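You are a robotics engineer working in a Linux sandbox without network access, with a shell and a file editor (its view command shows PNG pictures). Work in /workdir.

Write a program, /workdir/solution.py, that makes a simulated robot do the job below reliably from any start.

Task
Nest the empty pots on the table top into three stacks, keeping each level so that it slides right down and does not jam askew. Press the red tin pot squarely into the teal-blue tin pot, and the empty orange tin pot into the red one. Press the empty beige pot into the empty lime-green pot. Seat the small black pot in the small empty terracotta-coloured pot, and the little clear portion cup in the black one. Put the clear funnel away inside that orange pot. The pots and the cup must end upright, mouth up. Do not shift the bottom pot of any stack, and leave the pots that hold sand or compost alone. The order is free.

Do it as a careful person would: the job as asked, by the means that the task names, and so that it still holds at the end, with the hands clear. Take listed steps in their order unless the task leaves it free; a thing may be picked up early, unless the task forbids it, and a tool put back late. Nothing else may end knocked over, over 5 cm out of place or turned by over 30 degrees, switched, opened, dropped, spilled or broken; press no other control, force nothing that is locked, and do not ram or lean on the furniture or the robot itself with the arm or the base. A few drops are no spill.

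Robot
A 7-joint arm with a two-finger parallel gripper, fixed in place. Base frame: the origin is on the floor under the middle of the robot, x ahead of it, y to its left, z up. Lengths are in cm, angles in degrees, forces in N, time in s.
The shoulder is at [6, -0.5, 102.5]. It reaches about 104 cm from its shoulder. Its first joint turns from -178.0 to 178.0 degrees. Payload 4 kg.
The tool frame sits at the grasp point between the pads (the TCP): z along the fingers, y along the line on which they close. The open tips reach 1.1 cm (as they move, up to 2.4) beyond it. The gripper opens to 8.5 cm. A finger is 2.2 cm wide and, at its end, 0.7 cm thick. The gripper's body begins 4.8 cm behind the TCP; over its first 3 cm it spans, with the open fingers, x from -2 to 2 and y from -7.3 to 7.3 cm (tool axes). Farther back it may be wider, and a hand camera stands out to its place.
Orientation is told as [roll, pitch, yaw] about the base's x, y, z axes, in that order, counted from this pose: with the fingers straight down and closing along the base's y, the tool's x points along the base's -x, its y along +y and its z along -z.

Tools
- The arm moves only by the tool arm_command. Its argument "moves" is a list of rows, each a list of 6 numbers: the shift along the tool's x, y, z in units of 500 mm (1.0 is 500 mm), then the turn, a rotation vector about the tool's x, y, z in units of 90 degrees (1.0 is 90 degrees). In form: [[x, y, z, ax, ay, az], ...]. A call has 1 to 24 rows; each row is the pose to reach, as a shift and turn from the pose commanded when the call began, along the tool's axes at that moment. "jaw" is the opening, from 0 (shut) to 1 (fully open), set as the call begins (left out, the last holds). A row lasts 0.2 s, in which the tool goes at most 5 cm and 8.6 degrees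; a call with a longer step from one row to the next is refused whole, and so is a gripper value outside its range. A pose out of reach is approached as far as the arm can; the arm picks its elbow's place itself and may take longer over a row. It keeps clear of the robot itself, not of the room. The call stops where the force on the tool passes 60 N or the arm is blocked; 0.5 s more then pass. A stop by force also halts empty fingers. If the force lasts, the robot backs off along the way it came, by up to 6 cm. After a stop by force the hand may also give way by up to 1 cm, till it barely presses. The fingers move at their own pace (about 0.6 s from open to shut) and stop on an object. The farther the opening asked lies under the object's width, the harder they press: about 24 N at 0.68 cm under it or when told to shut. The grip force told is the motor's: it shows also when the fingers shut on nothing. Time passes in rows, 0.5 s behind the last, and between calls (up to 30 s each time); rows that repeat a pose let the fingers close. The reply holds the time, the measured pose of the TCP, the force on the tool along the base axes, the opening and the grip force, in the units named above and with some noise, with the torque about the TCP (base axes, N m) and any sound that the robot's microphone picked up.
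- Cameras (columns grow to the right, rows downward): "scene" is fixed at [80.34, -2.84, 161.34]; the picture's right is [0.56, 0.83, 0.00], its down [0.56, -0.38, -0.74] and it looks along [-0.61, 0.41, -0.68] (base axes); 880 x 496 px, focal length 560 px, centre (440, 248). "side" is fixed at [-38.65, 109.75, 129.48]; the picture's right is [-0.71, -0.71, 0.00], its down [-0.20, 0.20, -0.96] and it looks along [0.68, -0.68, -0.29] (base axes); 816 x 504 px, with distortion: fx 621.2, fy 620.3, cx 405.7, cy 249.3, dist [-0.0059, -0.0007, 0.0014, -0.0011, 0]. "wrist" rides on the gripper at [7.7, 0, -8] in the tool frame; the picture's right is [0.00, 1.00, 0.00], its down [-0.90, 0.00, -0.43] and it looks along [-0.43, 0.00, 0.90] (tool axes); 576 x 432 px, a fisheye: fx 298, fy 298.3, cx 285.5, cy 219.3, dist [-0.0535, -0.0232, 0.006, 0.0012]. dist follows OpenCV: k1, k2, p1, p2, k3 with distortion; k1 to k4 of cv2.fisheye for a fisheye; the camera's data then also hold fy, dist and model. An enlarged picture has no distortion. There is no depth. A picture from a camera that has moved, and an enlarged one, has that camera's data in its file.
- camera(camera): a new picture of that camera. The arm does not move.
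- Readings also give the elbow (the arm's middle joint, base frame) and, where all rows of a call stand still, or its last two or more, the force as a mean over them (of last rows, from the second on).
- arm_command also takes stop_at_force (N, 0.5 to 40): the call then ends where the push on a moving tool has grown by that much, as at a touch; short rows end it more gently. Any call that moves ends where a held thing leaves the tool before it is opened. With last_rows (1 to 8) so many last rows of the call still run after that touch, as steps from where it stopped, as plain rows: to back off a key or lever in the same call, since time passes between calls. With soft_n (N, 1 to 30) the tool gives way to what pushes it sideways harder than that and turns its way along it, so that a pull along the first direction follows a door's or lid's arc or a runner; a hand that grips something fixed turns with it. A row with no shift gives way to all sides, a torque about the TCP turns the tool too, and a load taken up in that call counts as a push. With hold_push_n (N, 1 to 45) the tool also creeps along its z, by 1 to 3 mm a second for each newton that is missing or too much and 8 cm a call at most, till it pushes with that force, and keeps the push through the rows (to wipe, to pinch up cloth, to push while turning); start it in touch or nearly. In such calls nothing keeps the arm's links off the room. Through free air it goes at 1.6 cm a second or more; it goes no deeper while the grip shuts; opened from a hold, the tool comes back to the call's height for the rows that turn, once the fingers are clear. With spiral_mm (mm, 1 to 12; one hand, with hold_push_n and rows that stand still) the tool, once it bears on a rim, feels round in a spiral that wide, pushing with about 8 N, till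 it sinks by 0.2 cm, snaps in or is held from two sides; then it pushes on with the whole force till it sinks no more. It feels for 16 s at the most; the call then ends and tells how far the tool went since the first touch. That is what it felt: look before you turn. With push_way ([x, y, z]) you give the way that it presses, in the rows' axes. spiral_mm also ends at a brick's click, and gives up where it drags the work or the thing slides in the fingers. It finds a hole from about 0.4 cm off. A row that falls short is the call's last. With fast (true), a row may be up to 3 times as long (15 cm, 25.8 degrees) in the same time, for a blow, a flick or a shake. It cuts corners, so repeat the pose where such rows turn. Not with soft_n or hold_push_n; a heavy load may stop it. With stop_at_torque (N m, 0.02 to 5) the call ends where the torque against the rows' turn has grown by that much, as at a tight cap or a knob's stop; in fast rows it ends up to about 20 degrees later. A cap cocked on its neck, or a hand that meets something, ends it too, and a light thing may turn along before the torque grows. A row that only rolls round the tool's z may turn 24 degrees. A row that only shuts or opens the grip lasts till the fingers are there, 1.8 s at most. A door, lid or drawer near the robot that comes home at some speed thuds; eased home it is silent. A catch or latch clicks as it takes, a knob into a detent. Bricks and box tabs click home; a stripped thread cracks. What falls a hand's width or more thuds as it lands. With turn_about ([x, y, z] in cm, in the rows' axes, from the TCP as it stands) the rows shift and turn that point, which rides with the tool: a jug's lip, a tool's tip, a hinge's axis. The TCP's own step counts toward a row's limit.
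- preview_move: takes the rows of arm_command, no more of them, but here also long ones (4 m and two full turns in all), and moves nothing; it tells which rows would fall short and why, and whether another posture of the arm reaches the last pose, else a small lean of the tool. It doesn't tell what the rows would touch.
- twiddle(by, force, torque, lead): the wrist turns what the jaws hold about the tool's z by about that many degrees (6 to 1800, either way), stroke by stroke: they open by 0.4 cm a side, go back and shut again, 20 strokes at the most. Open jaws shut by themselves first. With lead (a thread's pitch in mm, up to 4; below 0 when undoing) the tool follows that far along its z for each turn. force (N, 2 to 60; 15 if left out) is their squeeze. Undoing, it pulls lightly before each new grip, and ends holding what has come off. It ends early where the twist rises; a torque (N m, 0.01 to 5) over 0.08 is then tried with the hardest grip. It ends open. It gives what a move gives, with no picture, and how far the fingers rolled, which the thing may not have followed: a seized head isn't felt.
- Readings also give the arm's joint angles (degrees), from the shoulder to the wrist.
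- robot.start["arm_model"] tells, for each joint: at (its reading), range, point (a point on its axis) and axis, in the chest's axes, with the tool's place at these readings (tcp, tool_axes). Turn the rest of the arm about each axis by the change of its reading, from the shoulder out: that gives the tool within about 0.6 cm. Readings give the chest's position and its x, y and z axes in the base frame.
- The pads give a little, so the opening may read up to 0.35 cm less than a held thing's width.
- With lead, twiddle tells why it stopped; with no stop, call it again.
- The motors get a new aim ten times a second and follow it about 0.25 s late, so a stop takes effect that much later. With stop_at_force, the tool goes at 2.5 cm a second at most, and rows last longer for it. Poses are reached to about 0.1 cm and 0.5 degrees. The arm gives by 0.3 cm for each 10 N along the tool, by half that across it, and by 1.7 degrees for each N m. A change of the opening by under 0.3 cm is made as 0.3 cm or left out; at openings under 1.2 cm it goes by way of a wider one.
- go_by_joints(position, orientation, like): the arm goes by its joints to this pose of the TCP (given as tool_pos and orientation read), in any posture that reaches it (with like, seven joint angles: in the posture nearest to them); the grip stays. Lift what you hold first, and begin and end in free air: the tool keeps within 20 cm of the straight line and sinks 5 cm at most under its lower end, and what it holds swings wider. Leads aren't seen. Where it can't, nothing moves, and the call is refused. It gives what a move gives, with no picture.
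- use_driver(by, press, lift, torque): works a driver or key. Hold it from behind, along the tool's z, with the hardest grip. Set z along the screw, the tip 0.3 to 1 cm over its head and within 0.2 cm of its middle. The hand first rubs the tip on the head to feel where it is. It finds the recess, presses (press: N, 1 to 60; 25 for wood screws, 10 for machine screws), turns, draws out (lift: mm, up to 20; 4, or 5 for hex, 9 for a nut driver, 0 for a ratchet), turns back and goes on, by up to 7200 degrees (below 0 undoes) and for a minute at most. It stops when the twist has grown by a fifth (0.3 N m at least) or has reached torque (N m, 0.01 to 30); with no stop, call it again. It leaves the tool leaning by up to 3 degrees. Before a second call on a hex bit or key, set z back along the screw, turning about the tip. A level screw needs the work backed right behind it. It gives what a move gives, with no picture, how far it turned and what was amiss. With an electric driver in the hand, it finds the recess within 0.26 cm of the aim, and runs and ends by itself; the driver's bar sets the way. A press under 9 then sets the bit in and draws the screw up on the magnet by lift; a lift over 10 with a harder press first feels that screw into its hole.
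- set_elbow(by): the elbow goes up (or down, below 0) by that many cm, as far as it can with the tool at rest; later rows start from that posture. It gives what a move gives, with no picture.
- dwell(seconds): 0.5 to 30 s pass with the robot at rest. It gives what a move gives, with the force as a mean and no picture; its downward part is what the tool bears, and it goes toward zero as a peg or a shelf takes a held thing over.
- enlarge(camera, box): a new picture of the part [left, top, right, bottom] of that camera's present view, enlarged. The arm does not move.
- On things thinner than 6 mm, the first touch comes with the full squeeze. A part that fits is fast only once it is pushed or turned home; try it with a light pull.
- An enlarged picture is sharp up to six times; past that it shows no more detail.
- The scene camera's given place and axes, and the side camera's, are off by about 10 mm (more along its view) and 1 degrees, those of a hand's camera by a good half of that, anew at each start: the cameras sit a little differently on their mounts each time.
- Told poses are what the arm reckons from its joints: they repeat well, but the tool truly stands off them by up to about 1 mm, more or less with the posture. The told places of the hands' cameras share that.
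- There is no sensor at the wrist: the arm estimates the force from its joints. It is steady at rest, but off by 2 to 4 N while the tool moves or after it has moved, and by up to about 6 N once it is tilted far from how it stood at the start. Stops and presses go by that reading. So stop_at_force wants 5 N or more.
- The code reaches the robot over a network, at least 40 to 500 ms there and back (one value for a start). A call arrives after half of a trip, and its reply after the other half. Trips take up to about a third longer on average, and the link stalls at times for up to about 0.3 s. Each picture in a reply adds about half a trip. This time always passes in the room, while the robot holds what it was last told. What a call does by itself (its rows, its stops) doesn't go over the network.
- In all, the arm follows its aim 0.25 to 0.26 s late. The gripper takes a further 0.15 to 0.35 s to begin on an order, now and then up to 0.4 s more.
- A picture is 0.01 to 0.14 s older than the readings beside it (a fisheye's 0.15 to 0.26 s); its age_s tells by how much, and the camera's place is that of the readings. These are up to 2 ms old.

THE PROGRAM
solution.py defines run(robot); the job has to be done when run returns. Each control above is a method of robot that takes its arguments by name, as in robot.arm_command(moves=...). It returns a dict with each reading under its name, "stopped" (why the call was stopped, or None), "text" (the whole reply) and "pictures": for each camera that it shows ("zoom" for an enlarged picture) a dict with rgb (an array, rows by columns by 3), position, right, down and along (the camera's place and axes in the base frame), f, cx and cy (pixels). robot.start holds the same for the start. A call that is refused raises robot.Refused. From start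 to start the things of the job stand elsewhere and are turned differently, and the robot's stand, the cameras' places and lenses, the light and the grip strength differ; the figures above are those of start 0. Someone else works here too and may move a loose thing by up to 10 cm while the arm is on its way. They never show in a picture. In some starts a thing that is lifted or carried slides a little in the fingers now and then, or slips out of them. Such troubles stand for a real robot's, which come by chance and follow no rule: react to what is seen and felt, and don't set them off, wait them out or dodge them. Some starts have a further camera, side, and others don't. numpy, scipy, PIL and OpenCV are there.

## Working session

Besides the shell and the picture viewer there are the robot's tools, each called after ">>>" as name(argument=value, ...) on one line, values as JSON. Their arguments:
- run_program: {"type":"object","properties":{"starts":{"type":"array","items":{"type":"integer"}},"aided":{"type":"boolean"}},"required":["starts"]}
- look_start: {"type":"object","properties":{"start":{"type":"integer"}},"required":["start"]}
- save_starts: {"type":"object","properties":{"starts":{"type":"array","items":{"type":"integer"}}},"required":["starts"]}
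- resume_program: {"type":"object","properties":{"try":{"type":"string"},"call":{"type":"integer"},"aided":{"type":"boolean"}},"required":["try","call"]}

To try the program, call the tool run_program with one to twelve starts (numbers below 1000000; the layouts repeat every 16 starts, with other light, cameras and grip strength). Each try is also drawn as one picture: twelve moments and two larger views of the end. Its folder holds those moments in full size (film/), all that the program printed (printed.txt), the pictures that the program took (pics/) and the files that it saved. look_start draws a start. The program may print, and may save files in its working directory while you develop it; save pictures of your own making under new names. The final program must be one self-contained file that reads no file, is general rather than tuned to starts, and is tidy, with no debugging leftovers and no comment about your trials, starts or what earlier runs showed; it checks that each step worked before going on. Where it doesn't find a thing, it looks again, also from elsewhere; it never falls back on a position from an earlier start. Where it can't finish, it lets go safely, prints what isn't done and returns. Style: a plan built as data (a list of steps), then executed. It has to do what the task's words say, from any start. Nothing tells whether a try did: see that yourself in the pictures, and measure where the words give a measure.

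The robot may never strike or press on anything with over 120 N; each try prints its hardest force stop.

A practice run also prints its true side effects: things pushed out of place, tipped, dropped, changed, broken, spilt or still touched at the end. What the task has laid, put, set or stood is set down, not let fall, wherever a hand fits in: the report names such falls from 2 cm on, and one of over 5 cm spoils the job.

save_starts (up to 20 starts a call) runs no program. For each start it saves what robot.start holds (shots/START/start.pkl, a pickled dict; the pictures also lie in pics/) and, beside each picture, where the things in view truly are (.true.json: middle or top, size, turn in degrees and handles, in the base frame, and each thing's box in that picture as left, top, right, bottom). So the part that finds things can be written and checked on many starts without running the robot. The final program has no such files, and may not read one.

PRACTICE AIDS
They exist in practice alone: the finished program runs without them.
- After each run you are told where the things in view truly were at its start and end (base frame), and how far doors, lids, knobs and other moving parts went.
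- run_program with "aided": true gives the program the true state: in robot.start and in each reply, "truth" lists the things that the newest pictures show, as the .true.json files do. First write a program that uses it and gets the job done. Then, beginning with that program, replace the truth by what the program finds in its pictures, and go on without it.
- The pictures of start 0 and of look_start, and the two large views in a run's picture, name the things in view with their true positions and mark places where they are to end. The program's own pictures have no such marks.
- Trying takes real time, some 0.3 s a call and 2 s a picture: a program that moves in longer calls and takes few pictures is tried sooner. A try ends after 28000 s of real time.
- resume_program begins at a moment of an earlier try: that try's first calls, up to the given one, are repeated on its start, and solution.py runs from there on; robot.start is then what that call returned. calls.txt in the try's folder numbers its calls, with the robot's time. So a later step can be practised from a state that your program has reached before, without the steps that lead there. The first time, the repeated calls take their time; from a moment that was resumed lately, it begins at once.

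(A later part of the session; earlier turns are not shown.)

```bash
cd /workdir && for f in $(ls src/*.py | head -3); do echo "=== $f"; cat $f; done
```

```text
=== src/10_head.py
"""Nest the empty pots into three stacks and put the funnel away in the orange one.

The wrist camera is calibrated on the pots' rims and then finds everything.  A pot
is pinched by its wall, measured in the hand, levelled, lowered and pressed home.
The hand fits deep into a pot only when nearly shut, so the funnel is first stood
on its mouth and then lowered in by its spout.

Lengths are in cm, angles in degrees, forces in N; a pose is a 4 x 4 matrix in the
base frame.
"""
import contextlib
import functools
import itertools
import math
from dataclasses import dataclass
from typing import Callable

import cv2
import numpy as np
from numpy.linalg import inv, norm
from scipy.optimize import least_squares
from scipy.spatial.transform import Rotation


@dataclass(frozen=True)
class Shape:
    """An upright, tapered pot."""
    radius: float       # outside of the rim
    rim: float          # width of the rim
    wall: float         # radius of the wall's middle, at the top
    foot: float         # radius at the bottom
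    height: float
    taper: float        # lean of the wall


NAMES = {"teal": "teal-blue tin pot", "red": "red tin pot", "orange": "orange tin pot",
         "lime": "lime-green pot", "beige": "beige pot", "terracotta": "terracotta-coloured pot",
         "black": "black pot", "cup": "portion cup", "funnel": "funnel"}
SHAPES = {
    "teal": Shape(6.52, 0.3, 5.95, 4.55, 13.2, 6.8),
    "red": Shape(6.66, 0.3, 6.14, 4.6, 13.4, 6.8),
    "orange": Shape(6.56, 0.3, 6.0, 4.55, 13.2, 6.8),
    "lime": Shape(5.95, 0.25, 5.62, 4.35, 11.0, 7.5),
    "beige": Shape(5.77, 0.25, 5.52, 4.3, 10.6, 7.5),
    "terracotta": Shape(4.03, 0.3, 3.55, 2.75, 6.2, 8.0),
    "black": Shape(4.03, 0.3, 3.55, 2.75, 6.2, 8.0),
    "cup": Shape(2.72, 0.25, 2.42, 1.8, 4.2, 9.0),
}
COLOURS = {     # ranges of hue, saturation and value
    "teal": ((165, 208), (0.22, 1), (0.08, 1)),
    "red": ((-22, 2), (0.6, 1), (0.15, 1)),
    "orange": ((8, 42), (0.78, 1), (0.45, 1)),
    "lime": ((52, 80), (0.45, 1), (0.3, 1)),
    "beige": ((28, 54), (0.18, 0.66), (0.35, 1)),
    "terracotta": ((2, 24), (0.55, 1), (0.08, 0.75)),
    "black": ((0, 360), (0, 0.62), (0, 0.35)),
    "cup": ((0, 360), (0, 0.35), (0.35, 1)),
    "funnel": ((0, 360), (0, 0.5), (0.2, 1)),
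    "terrarium": ((45, 125), (0.35, 1), (0.05, 0.9)),
}
FUNNEL_LENGTH = 8.0
FUNNEL_PROFILE = ((0.0, 3.0), (0.5, 3.0), (4.3, 0.52), (8.0, 0.39))   # (from the mouth, radius)
FUNNEL_REST = 19.0      # lying on its side, it points this far down to the spout
# A glass terrarium as steps of (radius, top).
JAR_PROFILE = ((11.3, 9), (11.1, 10), (10.8, 11), (10.5, 12), (10.1, 13), (9.6, 14), (9.1, 15), (8.5, 16),
               (7.9, 17), (7.3, 18), (6.6, 20), (5.3, 22), (4.6, 27.2))
CLUTTER_HEIGHT = 6.0    # corks, pebbles and sticks stay under this

UP = np.array([0.0, 0.0, 1.0])
HAND_DOWN = np.diag([-1.0, 1.0, -1.0])
SHOULDER = np.array([6.0, 0.0, 102.5])
UPPER_ARM, FOREARM, WRIST_TO_TCP = 42.08, 31.43, 30.95
MAST_AZIMUTH = 110.0    # farther left, the upper arm meets the robot's own mast
FULL_OPENING = 8.5


class StepFailed(Exception):
    """This attempt at a step did not work."""


# ------------------------------------------------------------------ geometry

def sin(angle):
    return np.sin(np.radians(angle))


def cos(angle):
    return np.cos(np.radians(angle))


def unit(v):
    return v / np.maximum(norm(v, axis=-1, keepdims=True), 1e-9)


def heading(angle):
    """Level unit vector(s) at this azimuth."""
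    return np.stack([cos(angle), sin(angle), np.zeros(np.shape(angle))], -1)


def azimuth(v):
    return math.degrees(math.atan2(v[1], v[0]))


def angle_between(a, b):
    return np.degrees(np.arccos(np.clip((unit(a) * unit(b)).sum(-1), -1, 1)))


def level_distance(a, b):
    return math.hypot(a[0] - b[0], a[1] - b[1])


def origin(poses):
    return poses[..., :3, 3]


def tilt(pose):
    return angle_between(pose[:3, 2], UP)


def is_toppled(pose):
    return tilt(pose) > 35


def rotation(axis, angle):
    return Rotation.from_rotvec(unit(np.asarray(axis, float)) * math.radians(angle)).as_matrix()


def rotation_onto(a, b):
    """The smallest rotation that takes direction a to direction b."""
    return rotation(np.cross(a, b), angle_between(a, b))


def make_pose(position, axes=np.eye(3)):
    pose = np.eye(4)
    pose[:3, :3], pose[:3, 3] = axes, position
    return pose


def tool_axes(y, z):
    return np.stack([np.cross(y, z), y, z], 1)


def along_axis(position, axis):
    """The pose of a round thing that lies or leans: its z is this axis and its y is level."""
    return make_pose(position, tool_axes(heading(azimuth(axis) + 90), axis))


def moved(poses, shift):
    poses = np.array(poses)
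    poses[..., :3, 3] += shift
    return poses


def backed_off(poses, distance):
    return moved(poses, -distance * poses[..., :3, 2])


def all_round(pose):
    """The pose turned about its own z, in steps of 10 degrees."""
    return pose @ np.array([make_pose(0, rotation(UP, angle)) for angle in range(0, 360, 10)])


def leaning(angle):
    """A turn about y, as a pose."""
    return make_pose(0, rotation((0, 1, 0), angle))


def transform(poses, points):
    """These points as one pose, or each of many, places them."""
    shift = origin(poses) if poses.ndim == 2 else origin(poses)[:, None]
    return points @ np.swapaxes(poses[..., :3, :3], -1, -2) + shift


def pose_gap(a, b):
    """Distance and angle between two poses."""
    turn = Rotation.from_matrix(a[:3, :3].T @ b[:3, :3]).magnitude()
    return norm(a[:3, 3] - b[:3, 3]), math.degrees(turn)


def twist(a, b):
    """The part of the turn from pose a to pose(s) b that is about the vertical."""
    _, _, z, w = Rotation.from_matrix(b[..., :3, :3] @ a[:3, :3].T).as_quat().T
    return (2 * np.degrees(np.arctan2(z, w)) + 180) % 360 - 180


def around_robot(distance, angle, height):
    return SHOULDER * [1, 1, 0] + distance * heading(angle) + height * UP


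def bearing(pose):
    """The azimuth at which the pose lies from the shoulder."""
    return azimuth(origin(pose) - SHOULDER)


def interpolate(a, b, step, turn, spin=None):
    """Poses from a (left out) to b on an arc round the robot; spin is the turn about the vertical."""
    spin = twist(a, b) if spin is None else spin
    rest = Rotation.from_matrix((rotation(UP, spin) @ a[:3, :3]).T @ b[:3, :3]).as_rotvec()
    whole_turn = abs(spin) + math.degrees(norm(rest))
    count = max(1, math.ceil(pose_gap(a, b)[0] / step), math.ceil(whole_turn / turn))
    t = np.arange(1, count + 1)[:, None] / count
    first, last = (np.array([level_distance(origin(pose), SHOULDER), bearing(pose), pose[2, 3]])
                   for pose in (a, b))
    distance, angle, height = (first + t * (last - first)).T
    poses = np.tile(np.eye(4), (count, 1, 1))
    poses[:, :3, 3] = around_robot(distance[:, None], angle, height[:, None])
    poses[:, :3, :3] = (Rotation.from_rotvec(t * UP * math.radians(spin)).as_matrix()
                        @ a[:3, :3] @ Rotation.from_rotvec(t * rest).as_matrix())
    return poses


=== src/20_arm.py
# ------------------------------------------------------- the arm and its room

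def link_angle(opening):
    return math.degrees(math.asin((opening / 2 - 0.57) / 5.75))


def tip_reach(opening):
    """How far the finger tips stand out beyond the TCP."""
    return 1.1 + 5.75 * (cos(link_angle(opening)) - cos(40))


def hand_spheres(opening):
    """The hand and wrist as spheres (x, y, z, radius) in the tool frame."""
    half, tip, crank = opening / 2, tip_reach(opening), 33.2 - link_angle(opening)
    low = np.array([half + 2.55, tip - 5.1])
    high = np.array([3.06 + 3.17 * cos(crank), -8.35 + 3.17 * sin(crank)])
    spheres = [(0, 0, -7, 2.6), (8.2, 0, -10.2, 2.1), (-4.1, 0, -10.4, 2.6), (0, 0, -13.5, 4.1),
               (0, 0, -17, 4.2), (0, 0, -21, 4.5), (0, 0, -25, 4.8), (0, 0, -WRIST_TO_TCP, 5.6)]
    for side in (-1, 1):
        spheres += [(x, side * (half + 0.6), tip - back, 0.75)
                    for x in (-0.45, 0.45) for back in (0.7, 2.0, 3.4)]
        spheres += [(0, side * y, z, 1.3) for y, z in (low, (low + high) / 2, high)]
        spheres += [(0, side * 2.3, -9, 2.4), (5.5, side * 2.5, -15.8, 2.4)]
    return np.array(spheres, float)


def posture(poses):
    """Wrist and elbow (held high) for each pose, and the room (cm) left to the joints' limits."""
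    x, z = poses[:, :3, 0], poses[:, :3, 2]
    wrist = poses[:, :3, 3] - WRIST_TO_TCP * z
    span = norm(wrist - SHOULDER, axis=1, keepdims=True)
    out = (wrist - SHOULDER) / span
    along = np.minimum((UPPER_ARM ** 2 - FOREARM ** 2 + span ** 2) / (2 * span), UPPER_ARM)
    above = unit(UP - out * out[:, 2:])
    elbow = SHOULDER + along * out + np.sqrt(UPPER_ARM ** 2 - along ** 2) * above
    forearm = unit(wrist - elbow)
    side = unit(np.cross(out, above))
    bend_axis = unit(np.cross(z, forearm))
    joint1 = np.degrees(np.arctan2(out[:, 1], out[:, 0]))
    joint2 = 90 - angle_between(elbow - SHOULDER, out * [1, 1, 0])
    joint5 = angle_between(bend_axis, side)
    joint6 = angle_between(forearm, z)
    joint7 = angle_between(x, np.cross(bend_axis, z))
    room = np.min([73.0 - span[:, 0], span[:, 0] - 30.0, (MAST_AZIMUTH - joint1) / 3, (joint2 - 5) / 2,
                   (135 - joint5) / 4, (115 - joint6) / 2, (joint6 - 15) / 4, (165 - joint7) / 4], axis=0)
    return wrist, elbow, room


class Room:
    """Upright cylinders (x, y, radius, top) on a floor, and a hand that moves among them."""

    def __init__(self, cylinders, floor, opening, load=None):
        self.cylinders = np.array(cylinders, float).reshape(-1, 4)
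        self.floor = floor
        self.loaded = load is not None
        self.spheres = hand_spheres(opening)
        if self.loaded:
            self.spheres = np.vstack([self.spheres, load])

    def distance(self, points, floor):
        """How far each point is from the nearby cylinders and from a floor at this height."""
        gap = points[..., 2] - floor
        flat, axes = points.reshape(-1, 3)[:, :2], self.cylinders[:, :2]
        off = norm(axes - np.clip(axes, flat.min(0), flat.max(0)), axis=1)
        for x, y, radius, top in self.cylinders[off < self.cylinders[:, 2] + 10]:
            beside = np.hypot(points[..., 0] - x, points[..., 1] - y) - radius
            over = points[..., 2] - top
            gap = np.minimum(gap, np.hypot(np.maximum(beside, 0), np.maximum(over, 0))
                             + np.minimum(np.maximum(beside, over), 0))
        return gap

    def margins(self, poses):
        """For each pose: its distance from all obstacles and its room to the joints' limits."""
        poses = np.asarray(poses).reshape(-1, 4, 4)
        wrist, elbow, reach = posture(poses)
        forearm = wrist[:, None] + np.linspace(0.15, 1, 7)[:, None] * (elbow - wrist)[:, None]
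        centres = np.concatenate([transform(poses, self.spheres[:, :3]), forearm], 1)
        radii = np.concatenate([self.spheres[:, 3], np.full(7, 4.8)])
        return (self.distance(centres, self.floor) - radii).min(1), reach

    def comfort(self, *stages):
        """A score for each of several ways to work, given by their poses at each stage."""
        gap, reach = (m.reshape(len(stages), -1).min(0) for m in self.margins(stages))
        score = 2 * np.sqrt(np.clip(gap, 0, 4)) + np.sqrt(np.clip(reach, 0, 3))
        return np.where((gap < 0.2) | (reach < 0), -math.inf, score)

    def _leg(self, a, b, least):
        """Cost and poses of the straight way from a to b, turning the way the wrist allows."""
        short = twist(a, b)
        for spin in (short, short - math.copysign(360, short)):
            poses = interpolate(a, b, 2.0, 6.0, spin)
            if posture(poses)[2].min() < least[1]:
                continue
            gap, reach = self.margins(poses)
            if gap.min() >= least[0]:
                tight = 1.5 * np.maximum(4 - gap, 0) ** 2 + np.maximum(2 - reach, 0) ** 2
                return (1 + tight).sum(), (b, spin)
        return math.inf, None

    def _waypoints(self, pose):
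        """Poses above this one, shifted and turned; an empty hand may also point down or outward."""
        out = heading(bearing(pose))
        ways = [pose[:3, 2]] + [out * sin(lean) - UP * cos(lean) for lean in (8, 28) if not self.loaded]
        turns = [rotation(UP, spin) @ rotation_onto(pose[:3, 2], way) for way in ways for spin in (0, -60, 60)]
        shifts = ((0, 0), (-5, 0), (-12, 0), (6, 0), (13, 0), (-4, 9), (-4, -9))
        poses = np.array([make_pose(origin(pose) + rise * UP + ahead * out + aside * np.cross(UP, out),
                                    turn @ pose[:3, :3])
                          for rise in (0, 4, 8, 13, 18, 24) for ahead, aside in shifts for turn in turns])
        return [pose, *poses[self.comfort(poses) > 0]]

    def route(self, start, goal):
        """A list of (pose, spin) that leads clear of everything to the goal, or None."""
        gap, reach = self.margins([start, goal])
        least = (min(0.5, gap[0] - 0.1, max(gap[1] - 0.1, 0.1)), min(0.0, reach[0] - 0.1))
        cost, leg = self._leg(start, goal, least)
        best = (cost, [leg])
        if cost < 1.3 * len(interpolate(start, goal, 2.0, 6.0)) + 2:
            return best[1]
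        firsts = [(*self._leg(start, via, least), via) for via in self._waypoints(start)]
        lasts = [(*self._leg(via, goal, least), via) for via in self._waypoints(goal)]
        pairs = [(a[0] + b[0] + math.dist(origin(a[2]), origin(b[2])) / 2, a, b)
                 for a in firsts if a[1] for b in lasts if b[1]]
        pairs.sort(key=lambda pair: pair[0])
        for tried, (bound, first, last) in enumerate(pairs[:8000]):
            if bound >= best[0] or (tried > 400 and best[0] < math.inf):
                break
            cost, leg = self._leg(first[2], last[2], least)
            if first[0] + cost + last[0] < best[0]:
                best = (first[0] + cost + last[0], [first[1], leg, last[1]])
        return best[1] if best[0] < math.inf else None


class Arm:
    """Moves of the tool to poses in the base frame."""

    def __init__(self, robot):
        self.robot = robot
        self.reading = robot.start

    @property
    def pose(self):
        axes = Rotation.from_euler("xyz", self.reading["orientation"], degrees=True).as_matrix()
        return make_pose(self.reading["tool_pos"], axes @ HAND_DOWN)

    @property
    def opening(self):
        return self.reading["gripper_width"]

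    def send(self, poses, **options):
        """One call through these poses; tells whether it was stopped on the way."""
        steps = inv(self.pose) @ np.asarray(poses)
        turns = Rotation.from_matrix(steps[:, :3, :3]).as_rotvec() / (math.pi / 2)
        rows = np.hstack([steps[:, :3, 3] / 50, turns])
        try:
            self.reading = self.robot.arm_command(moves=rows.tolist(), **options)
        except self.robot.Refused as refusal:
            raise StepFailed(f"the move was refused: {refusal}") from refusal
< truncated lines 371-599 >
...   def _cast(self, view, height):
        """For the cells at this height: their pixels, how well they are seen, and their colours."""
        points = np.dstack([self.xy, np.full(self.xy.shape[:2], height)])
        uv = view.project(points).astype(np.float32)
        rays = view.eye - points
        steep = np.maximum(rays[..., 2], 0) ** 2 / (rays ** 2).sum(2)
        seen = cv2.erode(cv2.remap(view.clear, uv, None, cv2.INTER_NEAREST), None) * steep
        blur = max(0.6, 0.35 * self.cell * view.focal[0] / max(view.eye[2] - height, 5))
        lab = cv2.remap(cv2.GaussianBlur(view.lab, None, blur), uv, None, cv2.INTER_LINEAR)
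        return uv, seen.astype(np.float32), lab

    def rings(self, views, name, radius, height, spread=0.3):
        """For each cell, from 0 to 1: how much it looks like the middle of this thing's rim."""
        total = 0
        for view in views:
            uv, seen, lab = self._cast(view, height)
            field = edge_field(lab)
            colour = cv2.remap(view.coloured(name), uv, None, cv2.INTER_LINEAR)
            layers = np.dstack([np.ones_like(seen), field[..., 1:] / (field[..., :1] + 4), colour])
            total = total + layers * seen[..., None]
        seen, way_cos, way_sin, colour = cv2.split(total)
        reach = math.ceil((radius + 2 * spread) / self.cell)
        y, x = np.mgrid[-reach:reach + 1, -reach:reach + 1] * self.cell
        r, angle = np.hypot(x, y), 2 * np.arctan2(y, x)
        ring, disc = np.exp(-0.5 * ((r - radius) / spread) ** 2), r < 0.85 * radius

        def mean(image, kernel, signs=1):
            return cv2.filter2D(image, -1, kernel * signs / kernel.sum(), borderType=cv2.BORDER_CONSTANT)

        edge = mean(way_cos, ring, np.cos(angle)) + mean(way_sin, ring, np.sin(angle))
        filled = mean(colour, disc) / (mean(seen, disc) + 0.05)
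        return np.maximum(edge, 0) / (mean(seen, ring) + 0.15) * filled

    def _yellowing(self, views, height):
        """The direction in which the pale table gets yellower, as it does beside clear plastic."""
        total = weight = 0
        for view in views:
            uv, seen, lab = self._cast(view, height)
            seen *= (seen > 0.2) * cv2.remap(view.pale, uv, None, cv2.INTER_LINEAR)
            slope = np.dstack(slopes(lab[..., 2]))
            total = total + slope / (norm(slope, axis=2, keepdims=True) + 0.5) * seen[..., None]
            weight = weight + seen
        return total / (weight[..., None] + 1)

    def _under(self, fields, levels, point):
        """For each cell: the field's value at this point of a body that lies over the cell."""
        x, y, z = point
        return np.roll(fields[abs(levels - z).argmin()], (-round(y / self.cell), -round(x / self.cell)), (0, 1))

    def funnels(self, views, poses, table):
        """For each lying pose about the base's origin and each cell: how well the funnel shows there."""
        levels = table + np.array([0.2, 0.9, 1.7, 2.6])
        fields = [self._yellowing(views, level) for level in levels]
        scores = []
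        for pose in poses:
            votes = [self._under(fields, levels, point) @ outward
                     for point, outward in zip(*funnel_from_above(pose))]
            quarters = np.mean(np.split(np.array(votes), 4), 1)
            scores.append(np.maximum(quarters, 0.01).prod(0) ** 0.25)
        return np.array(scores)

    def toppled_pots(self, views, name, poses, table):
        """The same for a toppled pot: its colour has to fill it and to end beside it."""
        shape, colours = SHAPES[name], [view.coloured(name) for view in views]
        levels = table + np.linspace(0.1, 1.3, 9) * shape.height
        fields = []
        for level in levels:
            total = weight = 0
            for view, colour in zip(views, colours):
                uv, seen, _ = self._cast(view, level)
                total, weight = total + seen * cv2.remap(colour, uv, None, cv2.INTER_LINEAR), weight + seen
            fields.append(total / (weight + 0.2))
        inside = body_spheres(name)[:, :3] * (0.85, 0.85, 0.9) - 0.05 * shape.height * UP
        outside = [(0, side * (shape.foot + 2), -shape.height * part) for side in (-1, 1) for part in (0.9, 1)]
        outside += [(0, side, -shape.height - 2) for side in (-2, 2)]

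        def mean(points):
            return np.mean([self._under(fields, levels, point) for point in points], 0)

        return np.array([mean(transform(pose, inside)) - 0.5 * mean(transform(pose, np.array(outside)))
                         for pose in poses])

    def free_space(self, views, height):
        """For each cell: its distance from all that hides the bare table, thin sticks included."""
        votes, streaks = np.zeros((2,) + self.xy.shape[:2])
        for view in views:
            _, seen, lab = self._cast(view, height)
            bright = (seen > 0.3) & (lab[..., 0] > 45)
            pale = bright & (np.hypot(lab[..., 1], lab[..., 2]) < 30)
            if pale.any():
                votes += pale * (norm(lab[..., 1:] - np.median(lab[pale, 1:], 0), axis=2) < 11)
            streak = cv2.morphologyEx(lab[..., 2], cv2.MORPH_TOPHAT, np.ones((5, 5)))
            streaks += bright * (np.minimum(streak, 8) - 4)
        bare = cv2.medianBlur((votes >= 2).astype(np.uint8), 5) * (streaks <= 0)
        return cv2.distanceTransform(np.pad(bare[1:-1, 1:-1], 1), cv2.DIST_L2, 5) * self.cell

    def read(self, image, points):
        return sample(image, (points[..., :2] - self.xy[0, 0]) / self.cell)

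    def peaks(self, scores, apart, least, count):
        """The best cells as (row, column), this far apart."""
        scores, found = scores.copy(), []
        while len(found) < count and scores.max() > least:
            row, column = np.unravel_index(scores.argmax(), scores.shape)
            found.append((row, column))
            cv2.circle(scores, (int(column), int(row)), int(apart / self.cell), 0, -1)
        return found


# --------------------------------------------------------- fitting outlines

@dataclass
class Outline:
    """Points of a body that show as edges, in its own frame; a thin band has two edges."""
    points: np.ndarray
    outward: np.ndarray     # across the edge, square to the line of sight
    tangents: np.ndarray
    half_width: np.ndarray
    weights: np.ndarray     # of the outer and the inner edge

    def __add__(self, other):
        return Outline(*(np.concatenate([getattr(self, k), getattr(other, k)]) for k in vars(self)))

    def __getitem__(self, keep):
        return Outline(*(values[keep] for values in vars(self).values()))


def band_outline(eye, radius, height, width, weights, count=72):
    """A round bead of this width, given by the circle through its middle."""
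    angles = np.arange(count) * 360 / count
    points, tangents = heading(angles) * radius + UP * height, heading(angles + 90)
    outward = unit(np.cross(points - eye, tangents)) * math.copysign(1, eye[2] - height)
    return Outline(points, outward, tangents, np.full(count, width / 2), np.ones((count, 2)) * weights)


def side_outline(eye, low, high, count):
    """The two sides of a cone between the circles low and high, each (height, radius)."""
    slope = (high[1] - low[1]) / (high[0] - low[0])
    grazing = (low[1] + slope * (eye[2] - low[0])) / max(math.hypot(eye[0], eye[1]), 1e-6)
    count = count if abs(grazing) < 0.95 else 0
    turn = math.degrees(math.acos(np.clip(grazing, -1, 1)))
    out = heading(azimuth(eye) + np.repeat([turn, -turn], count))
    t = np.tile((np.arange(count) + 0.5) / max(count, 1), 2)[:, None]
    return Outline(out * (low[1] + t * (high[1] - low[1])) + UP * (low[0] + t * (high[0] - low[0])),
                   unit(out - slope * UP), unit(UP + slope * out), np.zeros(2 * count),
                   np.ones((2 * count, 2)) * (1, 0))


def outline(name, eye, toppled=False):
    """What a camera at this point of the body's frame sees of its edges."""
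    if name == "funnel":
        mouth, shoulder, neck, tip = FUNNEL_PROFILE
        return (band_outline(eye, mouth[1] - 0.1, 0.1, 0.2, 0.5, 36)
                + side_outline(eye, shoulder, neck, 10) + side_outline(eye, neck, tip, 8)
                + band_outline(eye, tip[1], tip[0], 0.0, (1, 0), 6))
    shape = SHAPES[name]
    weights = (0.5, 0.5) if name == "cup" else (0.65, 0.35)
    rim = band_outline(eye, shape.radius - shape.rim / 2, 0.0, shape.rim, weights)
    if not toppled:
        return rim
    foot = band_outline(eye, shape.foot, -shape.height, 0.0, (1, 0), 48)
    return (rim[(eye[2] > 0) | (rim.outward[:, 2] > 0)] + foot[foot.outward[:, 2] < 0]
            + side_outline(eye, (-shape.height, shape.foot), (-0.5, shape.wall + 0.1), 24))


def funnel_from_above(pose):
    """Points along the sides of the lying funnel as it shows from above, and their normals."""
    _, shoulder, neck, tip = FUNNEL_PROFILE
    eye = transform(inv(pose), origin(pose) + 400 * UP)
    line = side_outline(eye, shoulder, neck, 8) + side_outline(eye, neck, tip, 8)
    return transform(pose, line.points), unit(line.outward @ pose[:2, :3].T).astype(np.float32)


class Trace:
    """A body's outline in a view, for one pose or for many that lie near each other."""

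    def __init__(self, view, name, poses, blur):
        poses = np.asarray(poses).reshape(-1, 4, 4)
        middle = poses[len(poses) // 2]
        self.view, self.name = view, name
        self.line = line = outline(name, transform(inv(middle), view.eye), is_toppled(middle))
        self.blur = max(0.7, round(2 * blur * view.pixels_per_cm(origin(middle))) / 2)
        self.uv = view.project(transform(poses, line.points))
        way, outward = ((view.project(transform(middle, line.points + 0.05 * direction))
                         - self.uv[len(poses) // 2]) / 0.05 for direction in (line.tangents, line.outward))
        normals = unit(way)[:, ::-1] * [1, -1]
        scale = (normals * outward).sum(1, keepdims=True)
        self.normals, self.scale = normals * np.sign(scale), np.abs(scale) + 1e-6
        self.visible = sample(view.pale if name == "funnel" else view.clear, self.uv) > 0.99

    def _pixels(self, shift):
        return self.uv + self.normals * self.scale * shift

    def _response(self, shift, measure):
        """A measure of the edges under the outline, when this is moved outward by shift (cm)."""
        total = 0
        for sign, weights in zip((1, -1), self.line.weights.T):
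            uv = self._pixels(shift + sign * self.line.half_width[:, None])
            if self.name == "funnel":
                weights = weights * self.view.yellows(uv, sign * self.normals, self.blur)
            total = total + weights * measure(*self.view.edges(uv, self.normals, self.blur))
        if self.name == "funnel":
            return total
        colour = self.view.coloured(self.name)
        if self.name == "beige":    # its rim is often lit white
            colour = np.maximum(colour, self.view.coloured("cup"))
        return total * (0.3 + 0.7 * sample(colour, self._pixels(shift - 0.25)))

    def agreement(self):
        """For each pose: how many visible points lie on an edge with the right colour inside."""
        agree = self._response(0, lambda across, along: (across - along) / (across + along + 1.0))
        return (agree * self.visible).sum(1)

    def matches(self, reach):
        """The best edges within reach (cm): body points, pixels, normals (in cm) and weights."""
        shifts = np.linspace(-reach, reach, 25)
        strength = self._response(shifts[:, None, None],
                                  lambda across, along: np.sqrt(np.maximum(across - along, 0)))
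        strength *= 1 - 0.3 * (shifts[:, None] / reach) ** 2
        best = np.clip(strength.argmax(0), 1, len(shifts) - 2)
        before, peak, after = (np.take_along_axis(strength, best[None] + k, 0)[0] for k in (-1, 0, 1))
        part = np.clip(0.5 * (after - before) / np.maximum(2 * peak - before - after, 1e-6), -1, 1)
        pixels = self._pixels((shifts[best] + part * (shifts[1] - shifts[0]))[:, None])[0]
        keep = self.visible[0] & (peak >= np.maximum(before, after))
        return (self.line.points[keep], pixels[keep], (self.normals / self.scale)[keep],
                (peak / (peak + 1.5))[keep])


def support(views, name, poses, blur=0.05):
    """For each pose: the share of its visible outline that the views bear out."""
    traces = [Trace(view, name, poses, blur) for view in views]
    doubt = 50 if name == "funnel" else 8      # a few points may agree by chance
    return sum(t.agreement() for t in traces) / (sum(t.visible.sum(1) for t in traces) + doubt)


def best_shift(views, name, pose, half, step):
    """The best level shift of this pose on a grid, as (support, pose)."""
    steps = np.arange(-half, half + step / 2, step)
    poses = np.array([moved(pose, (x, y, 0)) for x in steps for y in steps])
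    scores = support(views, name, poses, step / 3)
    return scores.max(), poses[scores.argmax()]


def best_fit(fits):
    return max(fits, key=lambda fit: fit[0])


def nudged(pose, change):
    """The pose after a shift (cm) along the base's axes and a turn (degrees) about its origin."""
    turn = Rotation.from_rotvec(change[3:], degrees=True).as_matrix()
    return make_pose(pose[:3, 3] + change[:3], turn @ pose[:3, :3])


def fit_outlines(sightings, model, spreads, reaches):
    """Fit parameters, expected within spreads of zero, to the edges of (view, name) sightings.

    model(parameters, view, name) gives the camera's pose and the body's.
    """
    values = np.zeros(len(spreads))
    for reach in reaches:
        found = []
        for view, name in sightings:
            view.pose, pose = model(values, view, name)
            found.append((view, name, *Trace(view, name, pose, reach / 10).matches(reach)))

        def errors(trial):
            parts = [0.06 * trial / spreads]
            for view, name, points, pixels, normals, weights in found:
                camera, pose = model(trial, view, name)
                misses = view.project(transform(pose, points), camera) - pixels
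                parts.append(weights * (misses * normals).sum(1))
            return np.concatenate(parts)

        values = least_squares(errors, values, loss="cauchy", f_scale=reach / 6, x_scale=spreads,
                               max_nfev=12).x
    return values


def refined(views, name, pose, freedom, reach):
    """The pose fitted to the views, as (support, pose); freedom is the spread of each nudge."""
    free = np.flatnonzero(freedom)

    def model(values, view=views[0], _=name):
        return view.pose, nudged(pose, values @ np.eye(6)[free])

    reaches = [r for r in (1.3, 0.8, 0.5, 0.3, 0.2) if r <= reach]
    values = fit_outlines([(view, name) for view in views], model, np.array(freedom)[free], reaches)
    fitted = model(values)[1]
    return support(views, name, fitted)[0], fitted
```

```bash
cd /workdir && sed -n 150,270p src/20_arm.py; sed -n 1,125p src/30_vision.py
```

```text
        """One call through these poses; tells whether it was stopped on the way."""
        steps = inv(self.pose) @ np.asarray(poses)
        turns = Rotation.from_matrix(steps[:, :3, :3]).as_rotvec() / (math.pi / 2)
        rows = np.hstack([steps[:, :3, 3] / 50, turns])
        try:
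            self.reading = self.robot.arm_command(moves=rows.tolist(), **options)
        except self.robot.Refused as refusal:
            raise StepFailed(f"the move was refused: {refusal}") from refusal
        return bool(self.reading["stopped"])

    def rest(self, seconds=0.5):
        self.reading = self.robot.dwell(seconds=seconds)

    def unfold(self):
        """Go up and out by the joints, into the posture that the planning counts on."""
        angle = bearing(self.pose)
        with contextlib.suppress(self.robot.Refused):
            self.reading = self.robot.go_by_joints(
                position=around_robot(48, angle, self.pose[2, 3] + 4).tolist(),
                orientation=[0, 14, angle - math.copysign(180, angle)], like=[angle, 17, 0, 52, 0, 97, 0])

    def follow(self, legs, step=3.0, turn=6.0):
        """Go through free air along legs of (pose, spin) and come to rest at their end."""
        poses = [self.pose]
        for goal, spin in legs:
            poses += list(interpolate(poses[-1], goal, step, turn, spin))
        done = 1
        while done < len(poses):
            chunk = poses[done:done + 22]
            done += len(chunk)
            self._arrive(chunk, step, turn)
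        if pose_gap(self.pose, poses[-1])[0] > 0.12:
            self._arrive([poses[-1]], step, turn)

    def _arrive(self, poses, step, turn):
        goal = poses[-1]
        for _ in range(3):
            if self.send(list(poses) + [poses[-1]]):
                raise StepFailed("the move was stopped: " + self.reading["stopped"])
            distance, angle = pose_gap(self.pose, goal)
            if distance < 0.6 and angle < 1.5:
                return
            self.rest()
            distance, angle = pose_gap(self.pose, goal)
            if distance > 6 or angle > 20:
                break
            poses = interpolate(self.pose, goal, step, turn)
        raise StepFailed("the arm fell short of its aim")

    def go(self, goal, step=1.5):
        self.follow([(goal, None)], step, 4.0)

    def travel(self, goal, room):
        """Go to the goal by a route that keeps clear of everything in the room."""
        legs = room.route(self.pose, goal)
        if legs is None:
            raise StepFailed("there is no clear way")
        self.follow(legs, *((2.0, 5.0) if room.loaded else (3.5, 7.0)))
        self.raise_elbow()

    def raise_elbow(self):
        off = posture(self.pose[None])[1][0] - self.reading["elbow"]
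        if norm(off) > 8:
            with contextlib.suppress(self.robot.Refused):
                self.reading = self.robot.set_elbow(by=float(off[2]))

    def feel(self, goal):
        """Go slowly toward the goal; tells whether the tool met something well short of it."""
        for _ in range(2):      # the force is only an estimate, so one stop may be a false one
            poses = interpolate(self.pose, goal, 0.3, 2.0)
            stopped = any(self.send(poses[i:i + 24], stop_at_force=6.0) for i in range(0, len(poses), 24))
            if not stopped or pose_gap(self.pose, goal)[0] < 0.5:
                return False
        return True

    def press_down(self, force):
        way = self.pose[:3, :3].T @ -UP
        self.send([self.pose] * 10, hold_push_n=force, push_way=way.tolist())

    def set_jaw(self, opening):
        self.send([self.pose] * 4, jaw=float(np.clip(opening / FULL_OPENING, 0, 1)))


def rim_pinch(shape, depth, flip, lean):
    """The tool's pose, in the frame of the mouth's middle, for pinching a pot's wall."""
    out = heading(0)
    down = -(UP * cos(shape.taper) + out * sin(shape.taper))
    normal = out * cos(shape.taper) - UP * sin(shape.taper)
    axes = tool_axes(flip * normal, down) @ rotation((0, 1, 0), lean)
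    tips = out * shape.wall + down * (depth - 0.8 * abs(sin(lean)))
    return make_pose(tips - tip_reach(0.5) * axes[:, 2], axes)


def centred_grip(height, lean=0.0, roll=0.0):
    """The tool's pose, in a body's frame, with the shut tips on its axis at this height."""
    axes = HAND_DOWN @ rotation((1, 0, 0), roll) @ rotation((0, 1, 0), lean)
    return make_pose(UP * height - tip_reach(0.5) * axes[:, 2], axes)


def lying_grip(along, beyond, opening, lean, roll=0.0, flip=1):
    """The tool's pose, in the lying funnel's frame, across a point of its axis; it leans to the spout."""
    down = np.array([cos(lean - FUNNEL_REST), 0, -sin(lean - FUNNEL_REST)])
    grip = make_pose(UP * along + down * (beyond - tip_reach(opening)), tool_axes(flip * heading(-90), down))
    return make_pose(0, rotation(UP, roll)) @ grip


def body_spheres(name):
    """Small spheres over a thing, in its own frame."""
    if name == "funnel":
        profile = FUNNEL_PROFILE
    else:
        shape = SHAPES[name]
        profile = ((-0.3, shape.radius), (-shape.height / 2, (shape.radius + shape.foot) / 2),
                   (0.3 - shape.height, shape.foot))
    ring = heading(np.arange(0, 360, 30))
    points = np.vstack([ring * max(radius - 0.3, 0) + UP * height for height, radius in profile])
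    return np.hstack([points, np.full((len(points), 1), 0.4)])


def placed(pose, spheres):
    return np.hstack([transform(pose, spheres[:, :3]), spheres[:, 3:]])
# ------------------------------------------------------------------ pictures

def hand_hulls(opening):
    """Corner points, in the tool frame, of the parts of the hand that hide things."""
    half, tip = opening / 2, tip_reach(opening)
    finger = [(half - 0.2, tip + 0.2), (half + 1.6, tip + 0.2), (half - 0.2, tip - 4.5),
              (half + 1.6, tip - 4.5)]
    linkage = [(half - 0.2, tip - 3.6), (half + 3.2, tip - 3.8), (7.3, -6.0), (0.3, -6.8)]
    parts = [(1.25, finger), (1.9, linkage), (3.0, [(0, -6.2), (4.5, -6.2), (0, -7), (4.5, -7)])]
    return [np.array([(x, side * y, z) for x in (-width, width) for y, z in corners])
            for width, corners in parts for side in (-1, 1)]


def sample(image, uv):
    """The image's values at these pixels; zero outside it."""
    flat = uv.reshape(-1, 2).astype(np.float32)
    padded = np.pad(flat, ((0, -len(flat) % 512), (0, 0))).reshape(-1, 512, 2)
    values = cv2.remap(image, padded, None, cv2.INTER_LINEAR)
    return values.reshape((-1,) + image.shape[2:])[:len(flat)].reshape(uv.shape[:-1] + image.shape[2:])


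def slopes(image):
    return [cv2.Sobel(image, cv2.CV_32F, *order, scale=1 / 8) for order in ((1, 0), (0, 1))]


def edge_field(image):
    """Colour edges as (strength squared, and that times the cosine and sine of twice their normal)."""
    gx, gy = slopes(image)
    xx, yy, xy = (cv2.transform(product, np.ones((1, 3))) for product in (gx * gx, gy * gy, gx * gy))
    return cv2.merge([xx + yy, xx - yy, 2 * xy])


class View:
    """A picture with its camera."""

    def __init__(self, picture):
        u, _, vt = np.linalg.svd(np.array([picture[k] for k in ("right", "down", "along")], float).T)
        self.told = self.pose = make_pose(picture["position"], u @ vt)
        self.focal = np.array([picture["f"], picture.get("fy", picture["f"])])
        self.centre = np.array([picture["cx"], picture["cy"]])
        self.fisheye = picture["dist"] if picture.get("model") == "fisheye" else None
        self.rgb = picture["rgb"]
        self.lab = cv2.cvtColor(self.rgb / np.float32(255), cv2.COLOR_RGB2Lab)
        self.clear = np.pad(np.ones(np.array(self.rgb.shape[:2]) - 6, np.float32), 3)
        if self.fisheye is not None:
            rows, columns = np.indices(self.clear.shape)
            self.clear *= np.hypot(columns - self.centre[0], rows - self.centre[1]) < self.focal[0]

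    @property
    def eye(self):
        return self.pose[:3, 3]

    def project(self, points, camera=None):
        camera = self.pose if camera is None else camera
        q = (points - camera[:3, 3]) @ camera[:3, :3]
        if self.fisheye is None:
            return q[..., :2] / np.maximum(q[..., 2:], 0.1) * self.focal + self.centre
        r = np.maximum(np.hypot(q[..., 0], q[..., 1]), 1e-9)
        angle = np.minimum(np.arctan2(r, q[..., 2]), 1.4)
        bent = angle * np.polyval([*self.fisheye[::-1], 1], angle ** 2)
        return q[..., :2] * (bent / r)[..., None] * self.focal + self.centre

    def hide(self, points):
        """Leave out the part of the picture that a body with these corner points covers."""
        pixels = np.clip(self.project(points), -5000, 5000).astype(np.int32)
        hull = cv2.convexHull(pixels)
        cv2.fillConvexPoly(self.clear, hull, 0)
        cv2.polylines(self.clear, [hull], True, 0, 7)

    def pixels_per_cm(self, point):
        return self.focal[0] / norm(point - self.eye)

    def coloured(self, name):
        """1 where the picture has this thing's colour."""
        low, high = np.array(COLOURS[name], float).T
        hsv = cv2.cvtColor(cv2.blur(self.rgb / np.float32(255), (3, 3)), cv2.COLOR_RGB2HSV)
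        inside = [cv2.inRange(hsv, low + (turn, 0, 0), high + (turn, 0, 0)) for turn in (0, 360)]
        return np.any(inside, 0).astype(np.float32)

    def pale(self):
        """1 where clear plastic can show: on the pale table, but not in its glare."""
        light, a, b = cv2.split(cv2.blur(self.lab, (3, 3)))
        return self.clear * ((25 < light) & (light < 96) & (abs(a) < 14) & (abs(b - 7) < 20))

    @functools.lru_cache(10)
    def blurred(self, blur):
        """The picture's edge field and its yellowness, at this blur (pixels)."""
        return (edge_field(cv2.GaussianBlur(self.lab, None, blur)) * blur,
                cv2.GaussianBlur(self.lab[..., 2], None, 1.3 * blur))

    def edges(self, uv, normals, blur):
        """The colour's slope across and along lines with these normals."""
        field = sample(self.blurred(blur)[0], uv)
        nx, ny = normals[..., 0], normals[..., 1]
        turned_part = field[..., 1] * (nx * nx - ny * ny) + field[..., 2] * 2 * nx * ny
        return (np.sqrt(np.maximum(field[..., 0] + sign * turned_part, 0) / 2) for sign in (1, -1))

    def yellows(self, uv, directions, blur):
        """Whether the picture gets yellower this way, as it does on leaving clear plastic."""
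        yellow = self.blurred(blur)[1]
        return sample(yellow, uv + directions) > sample(yellow, uv - directions)


# ------------------------------------------------- finding things on a level

class Chart:
    """A square of the table, drawn from straight above."""

    def __init__(self, middle, half, cell):
        self.cell = cell
        steps = np.arange(-half, half + cell / 2, cell)
        self.xy = np.dstack(np.meshgrid(middle[0] + steps, middle[1] + steps))

    def _cast(self, view, height):
        """For the cells at this height: their pixels, how well they are seen, and their colours."""
        points = np.dstack([self.xy, np.full(self.xy.shape[:2], height)])
        uv = view.project(points).astype(np.float32)
        rays = view.eye - points
        steep = np.maximum(rays[..., 2], 0) ** 2 / (rays ** 2).sum(2)
        seen = cv2.erode(cv2.remap(view.clear, uv, None, cv2.INTER_NEAREST), None) * steep
        blur = max(0.6, 0.35 * self.cell * view.focal[0] / max(view.eye[2] - height, 5))
        lab = cv2.remap(cv2.GaussianBlur(view.lab, None, blur), uv, None, cv2.INTER_LINEAR)
        return uv, seen.astype(np.float32), lab
```

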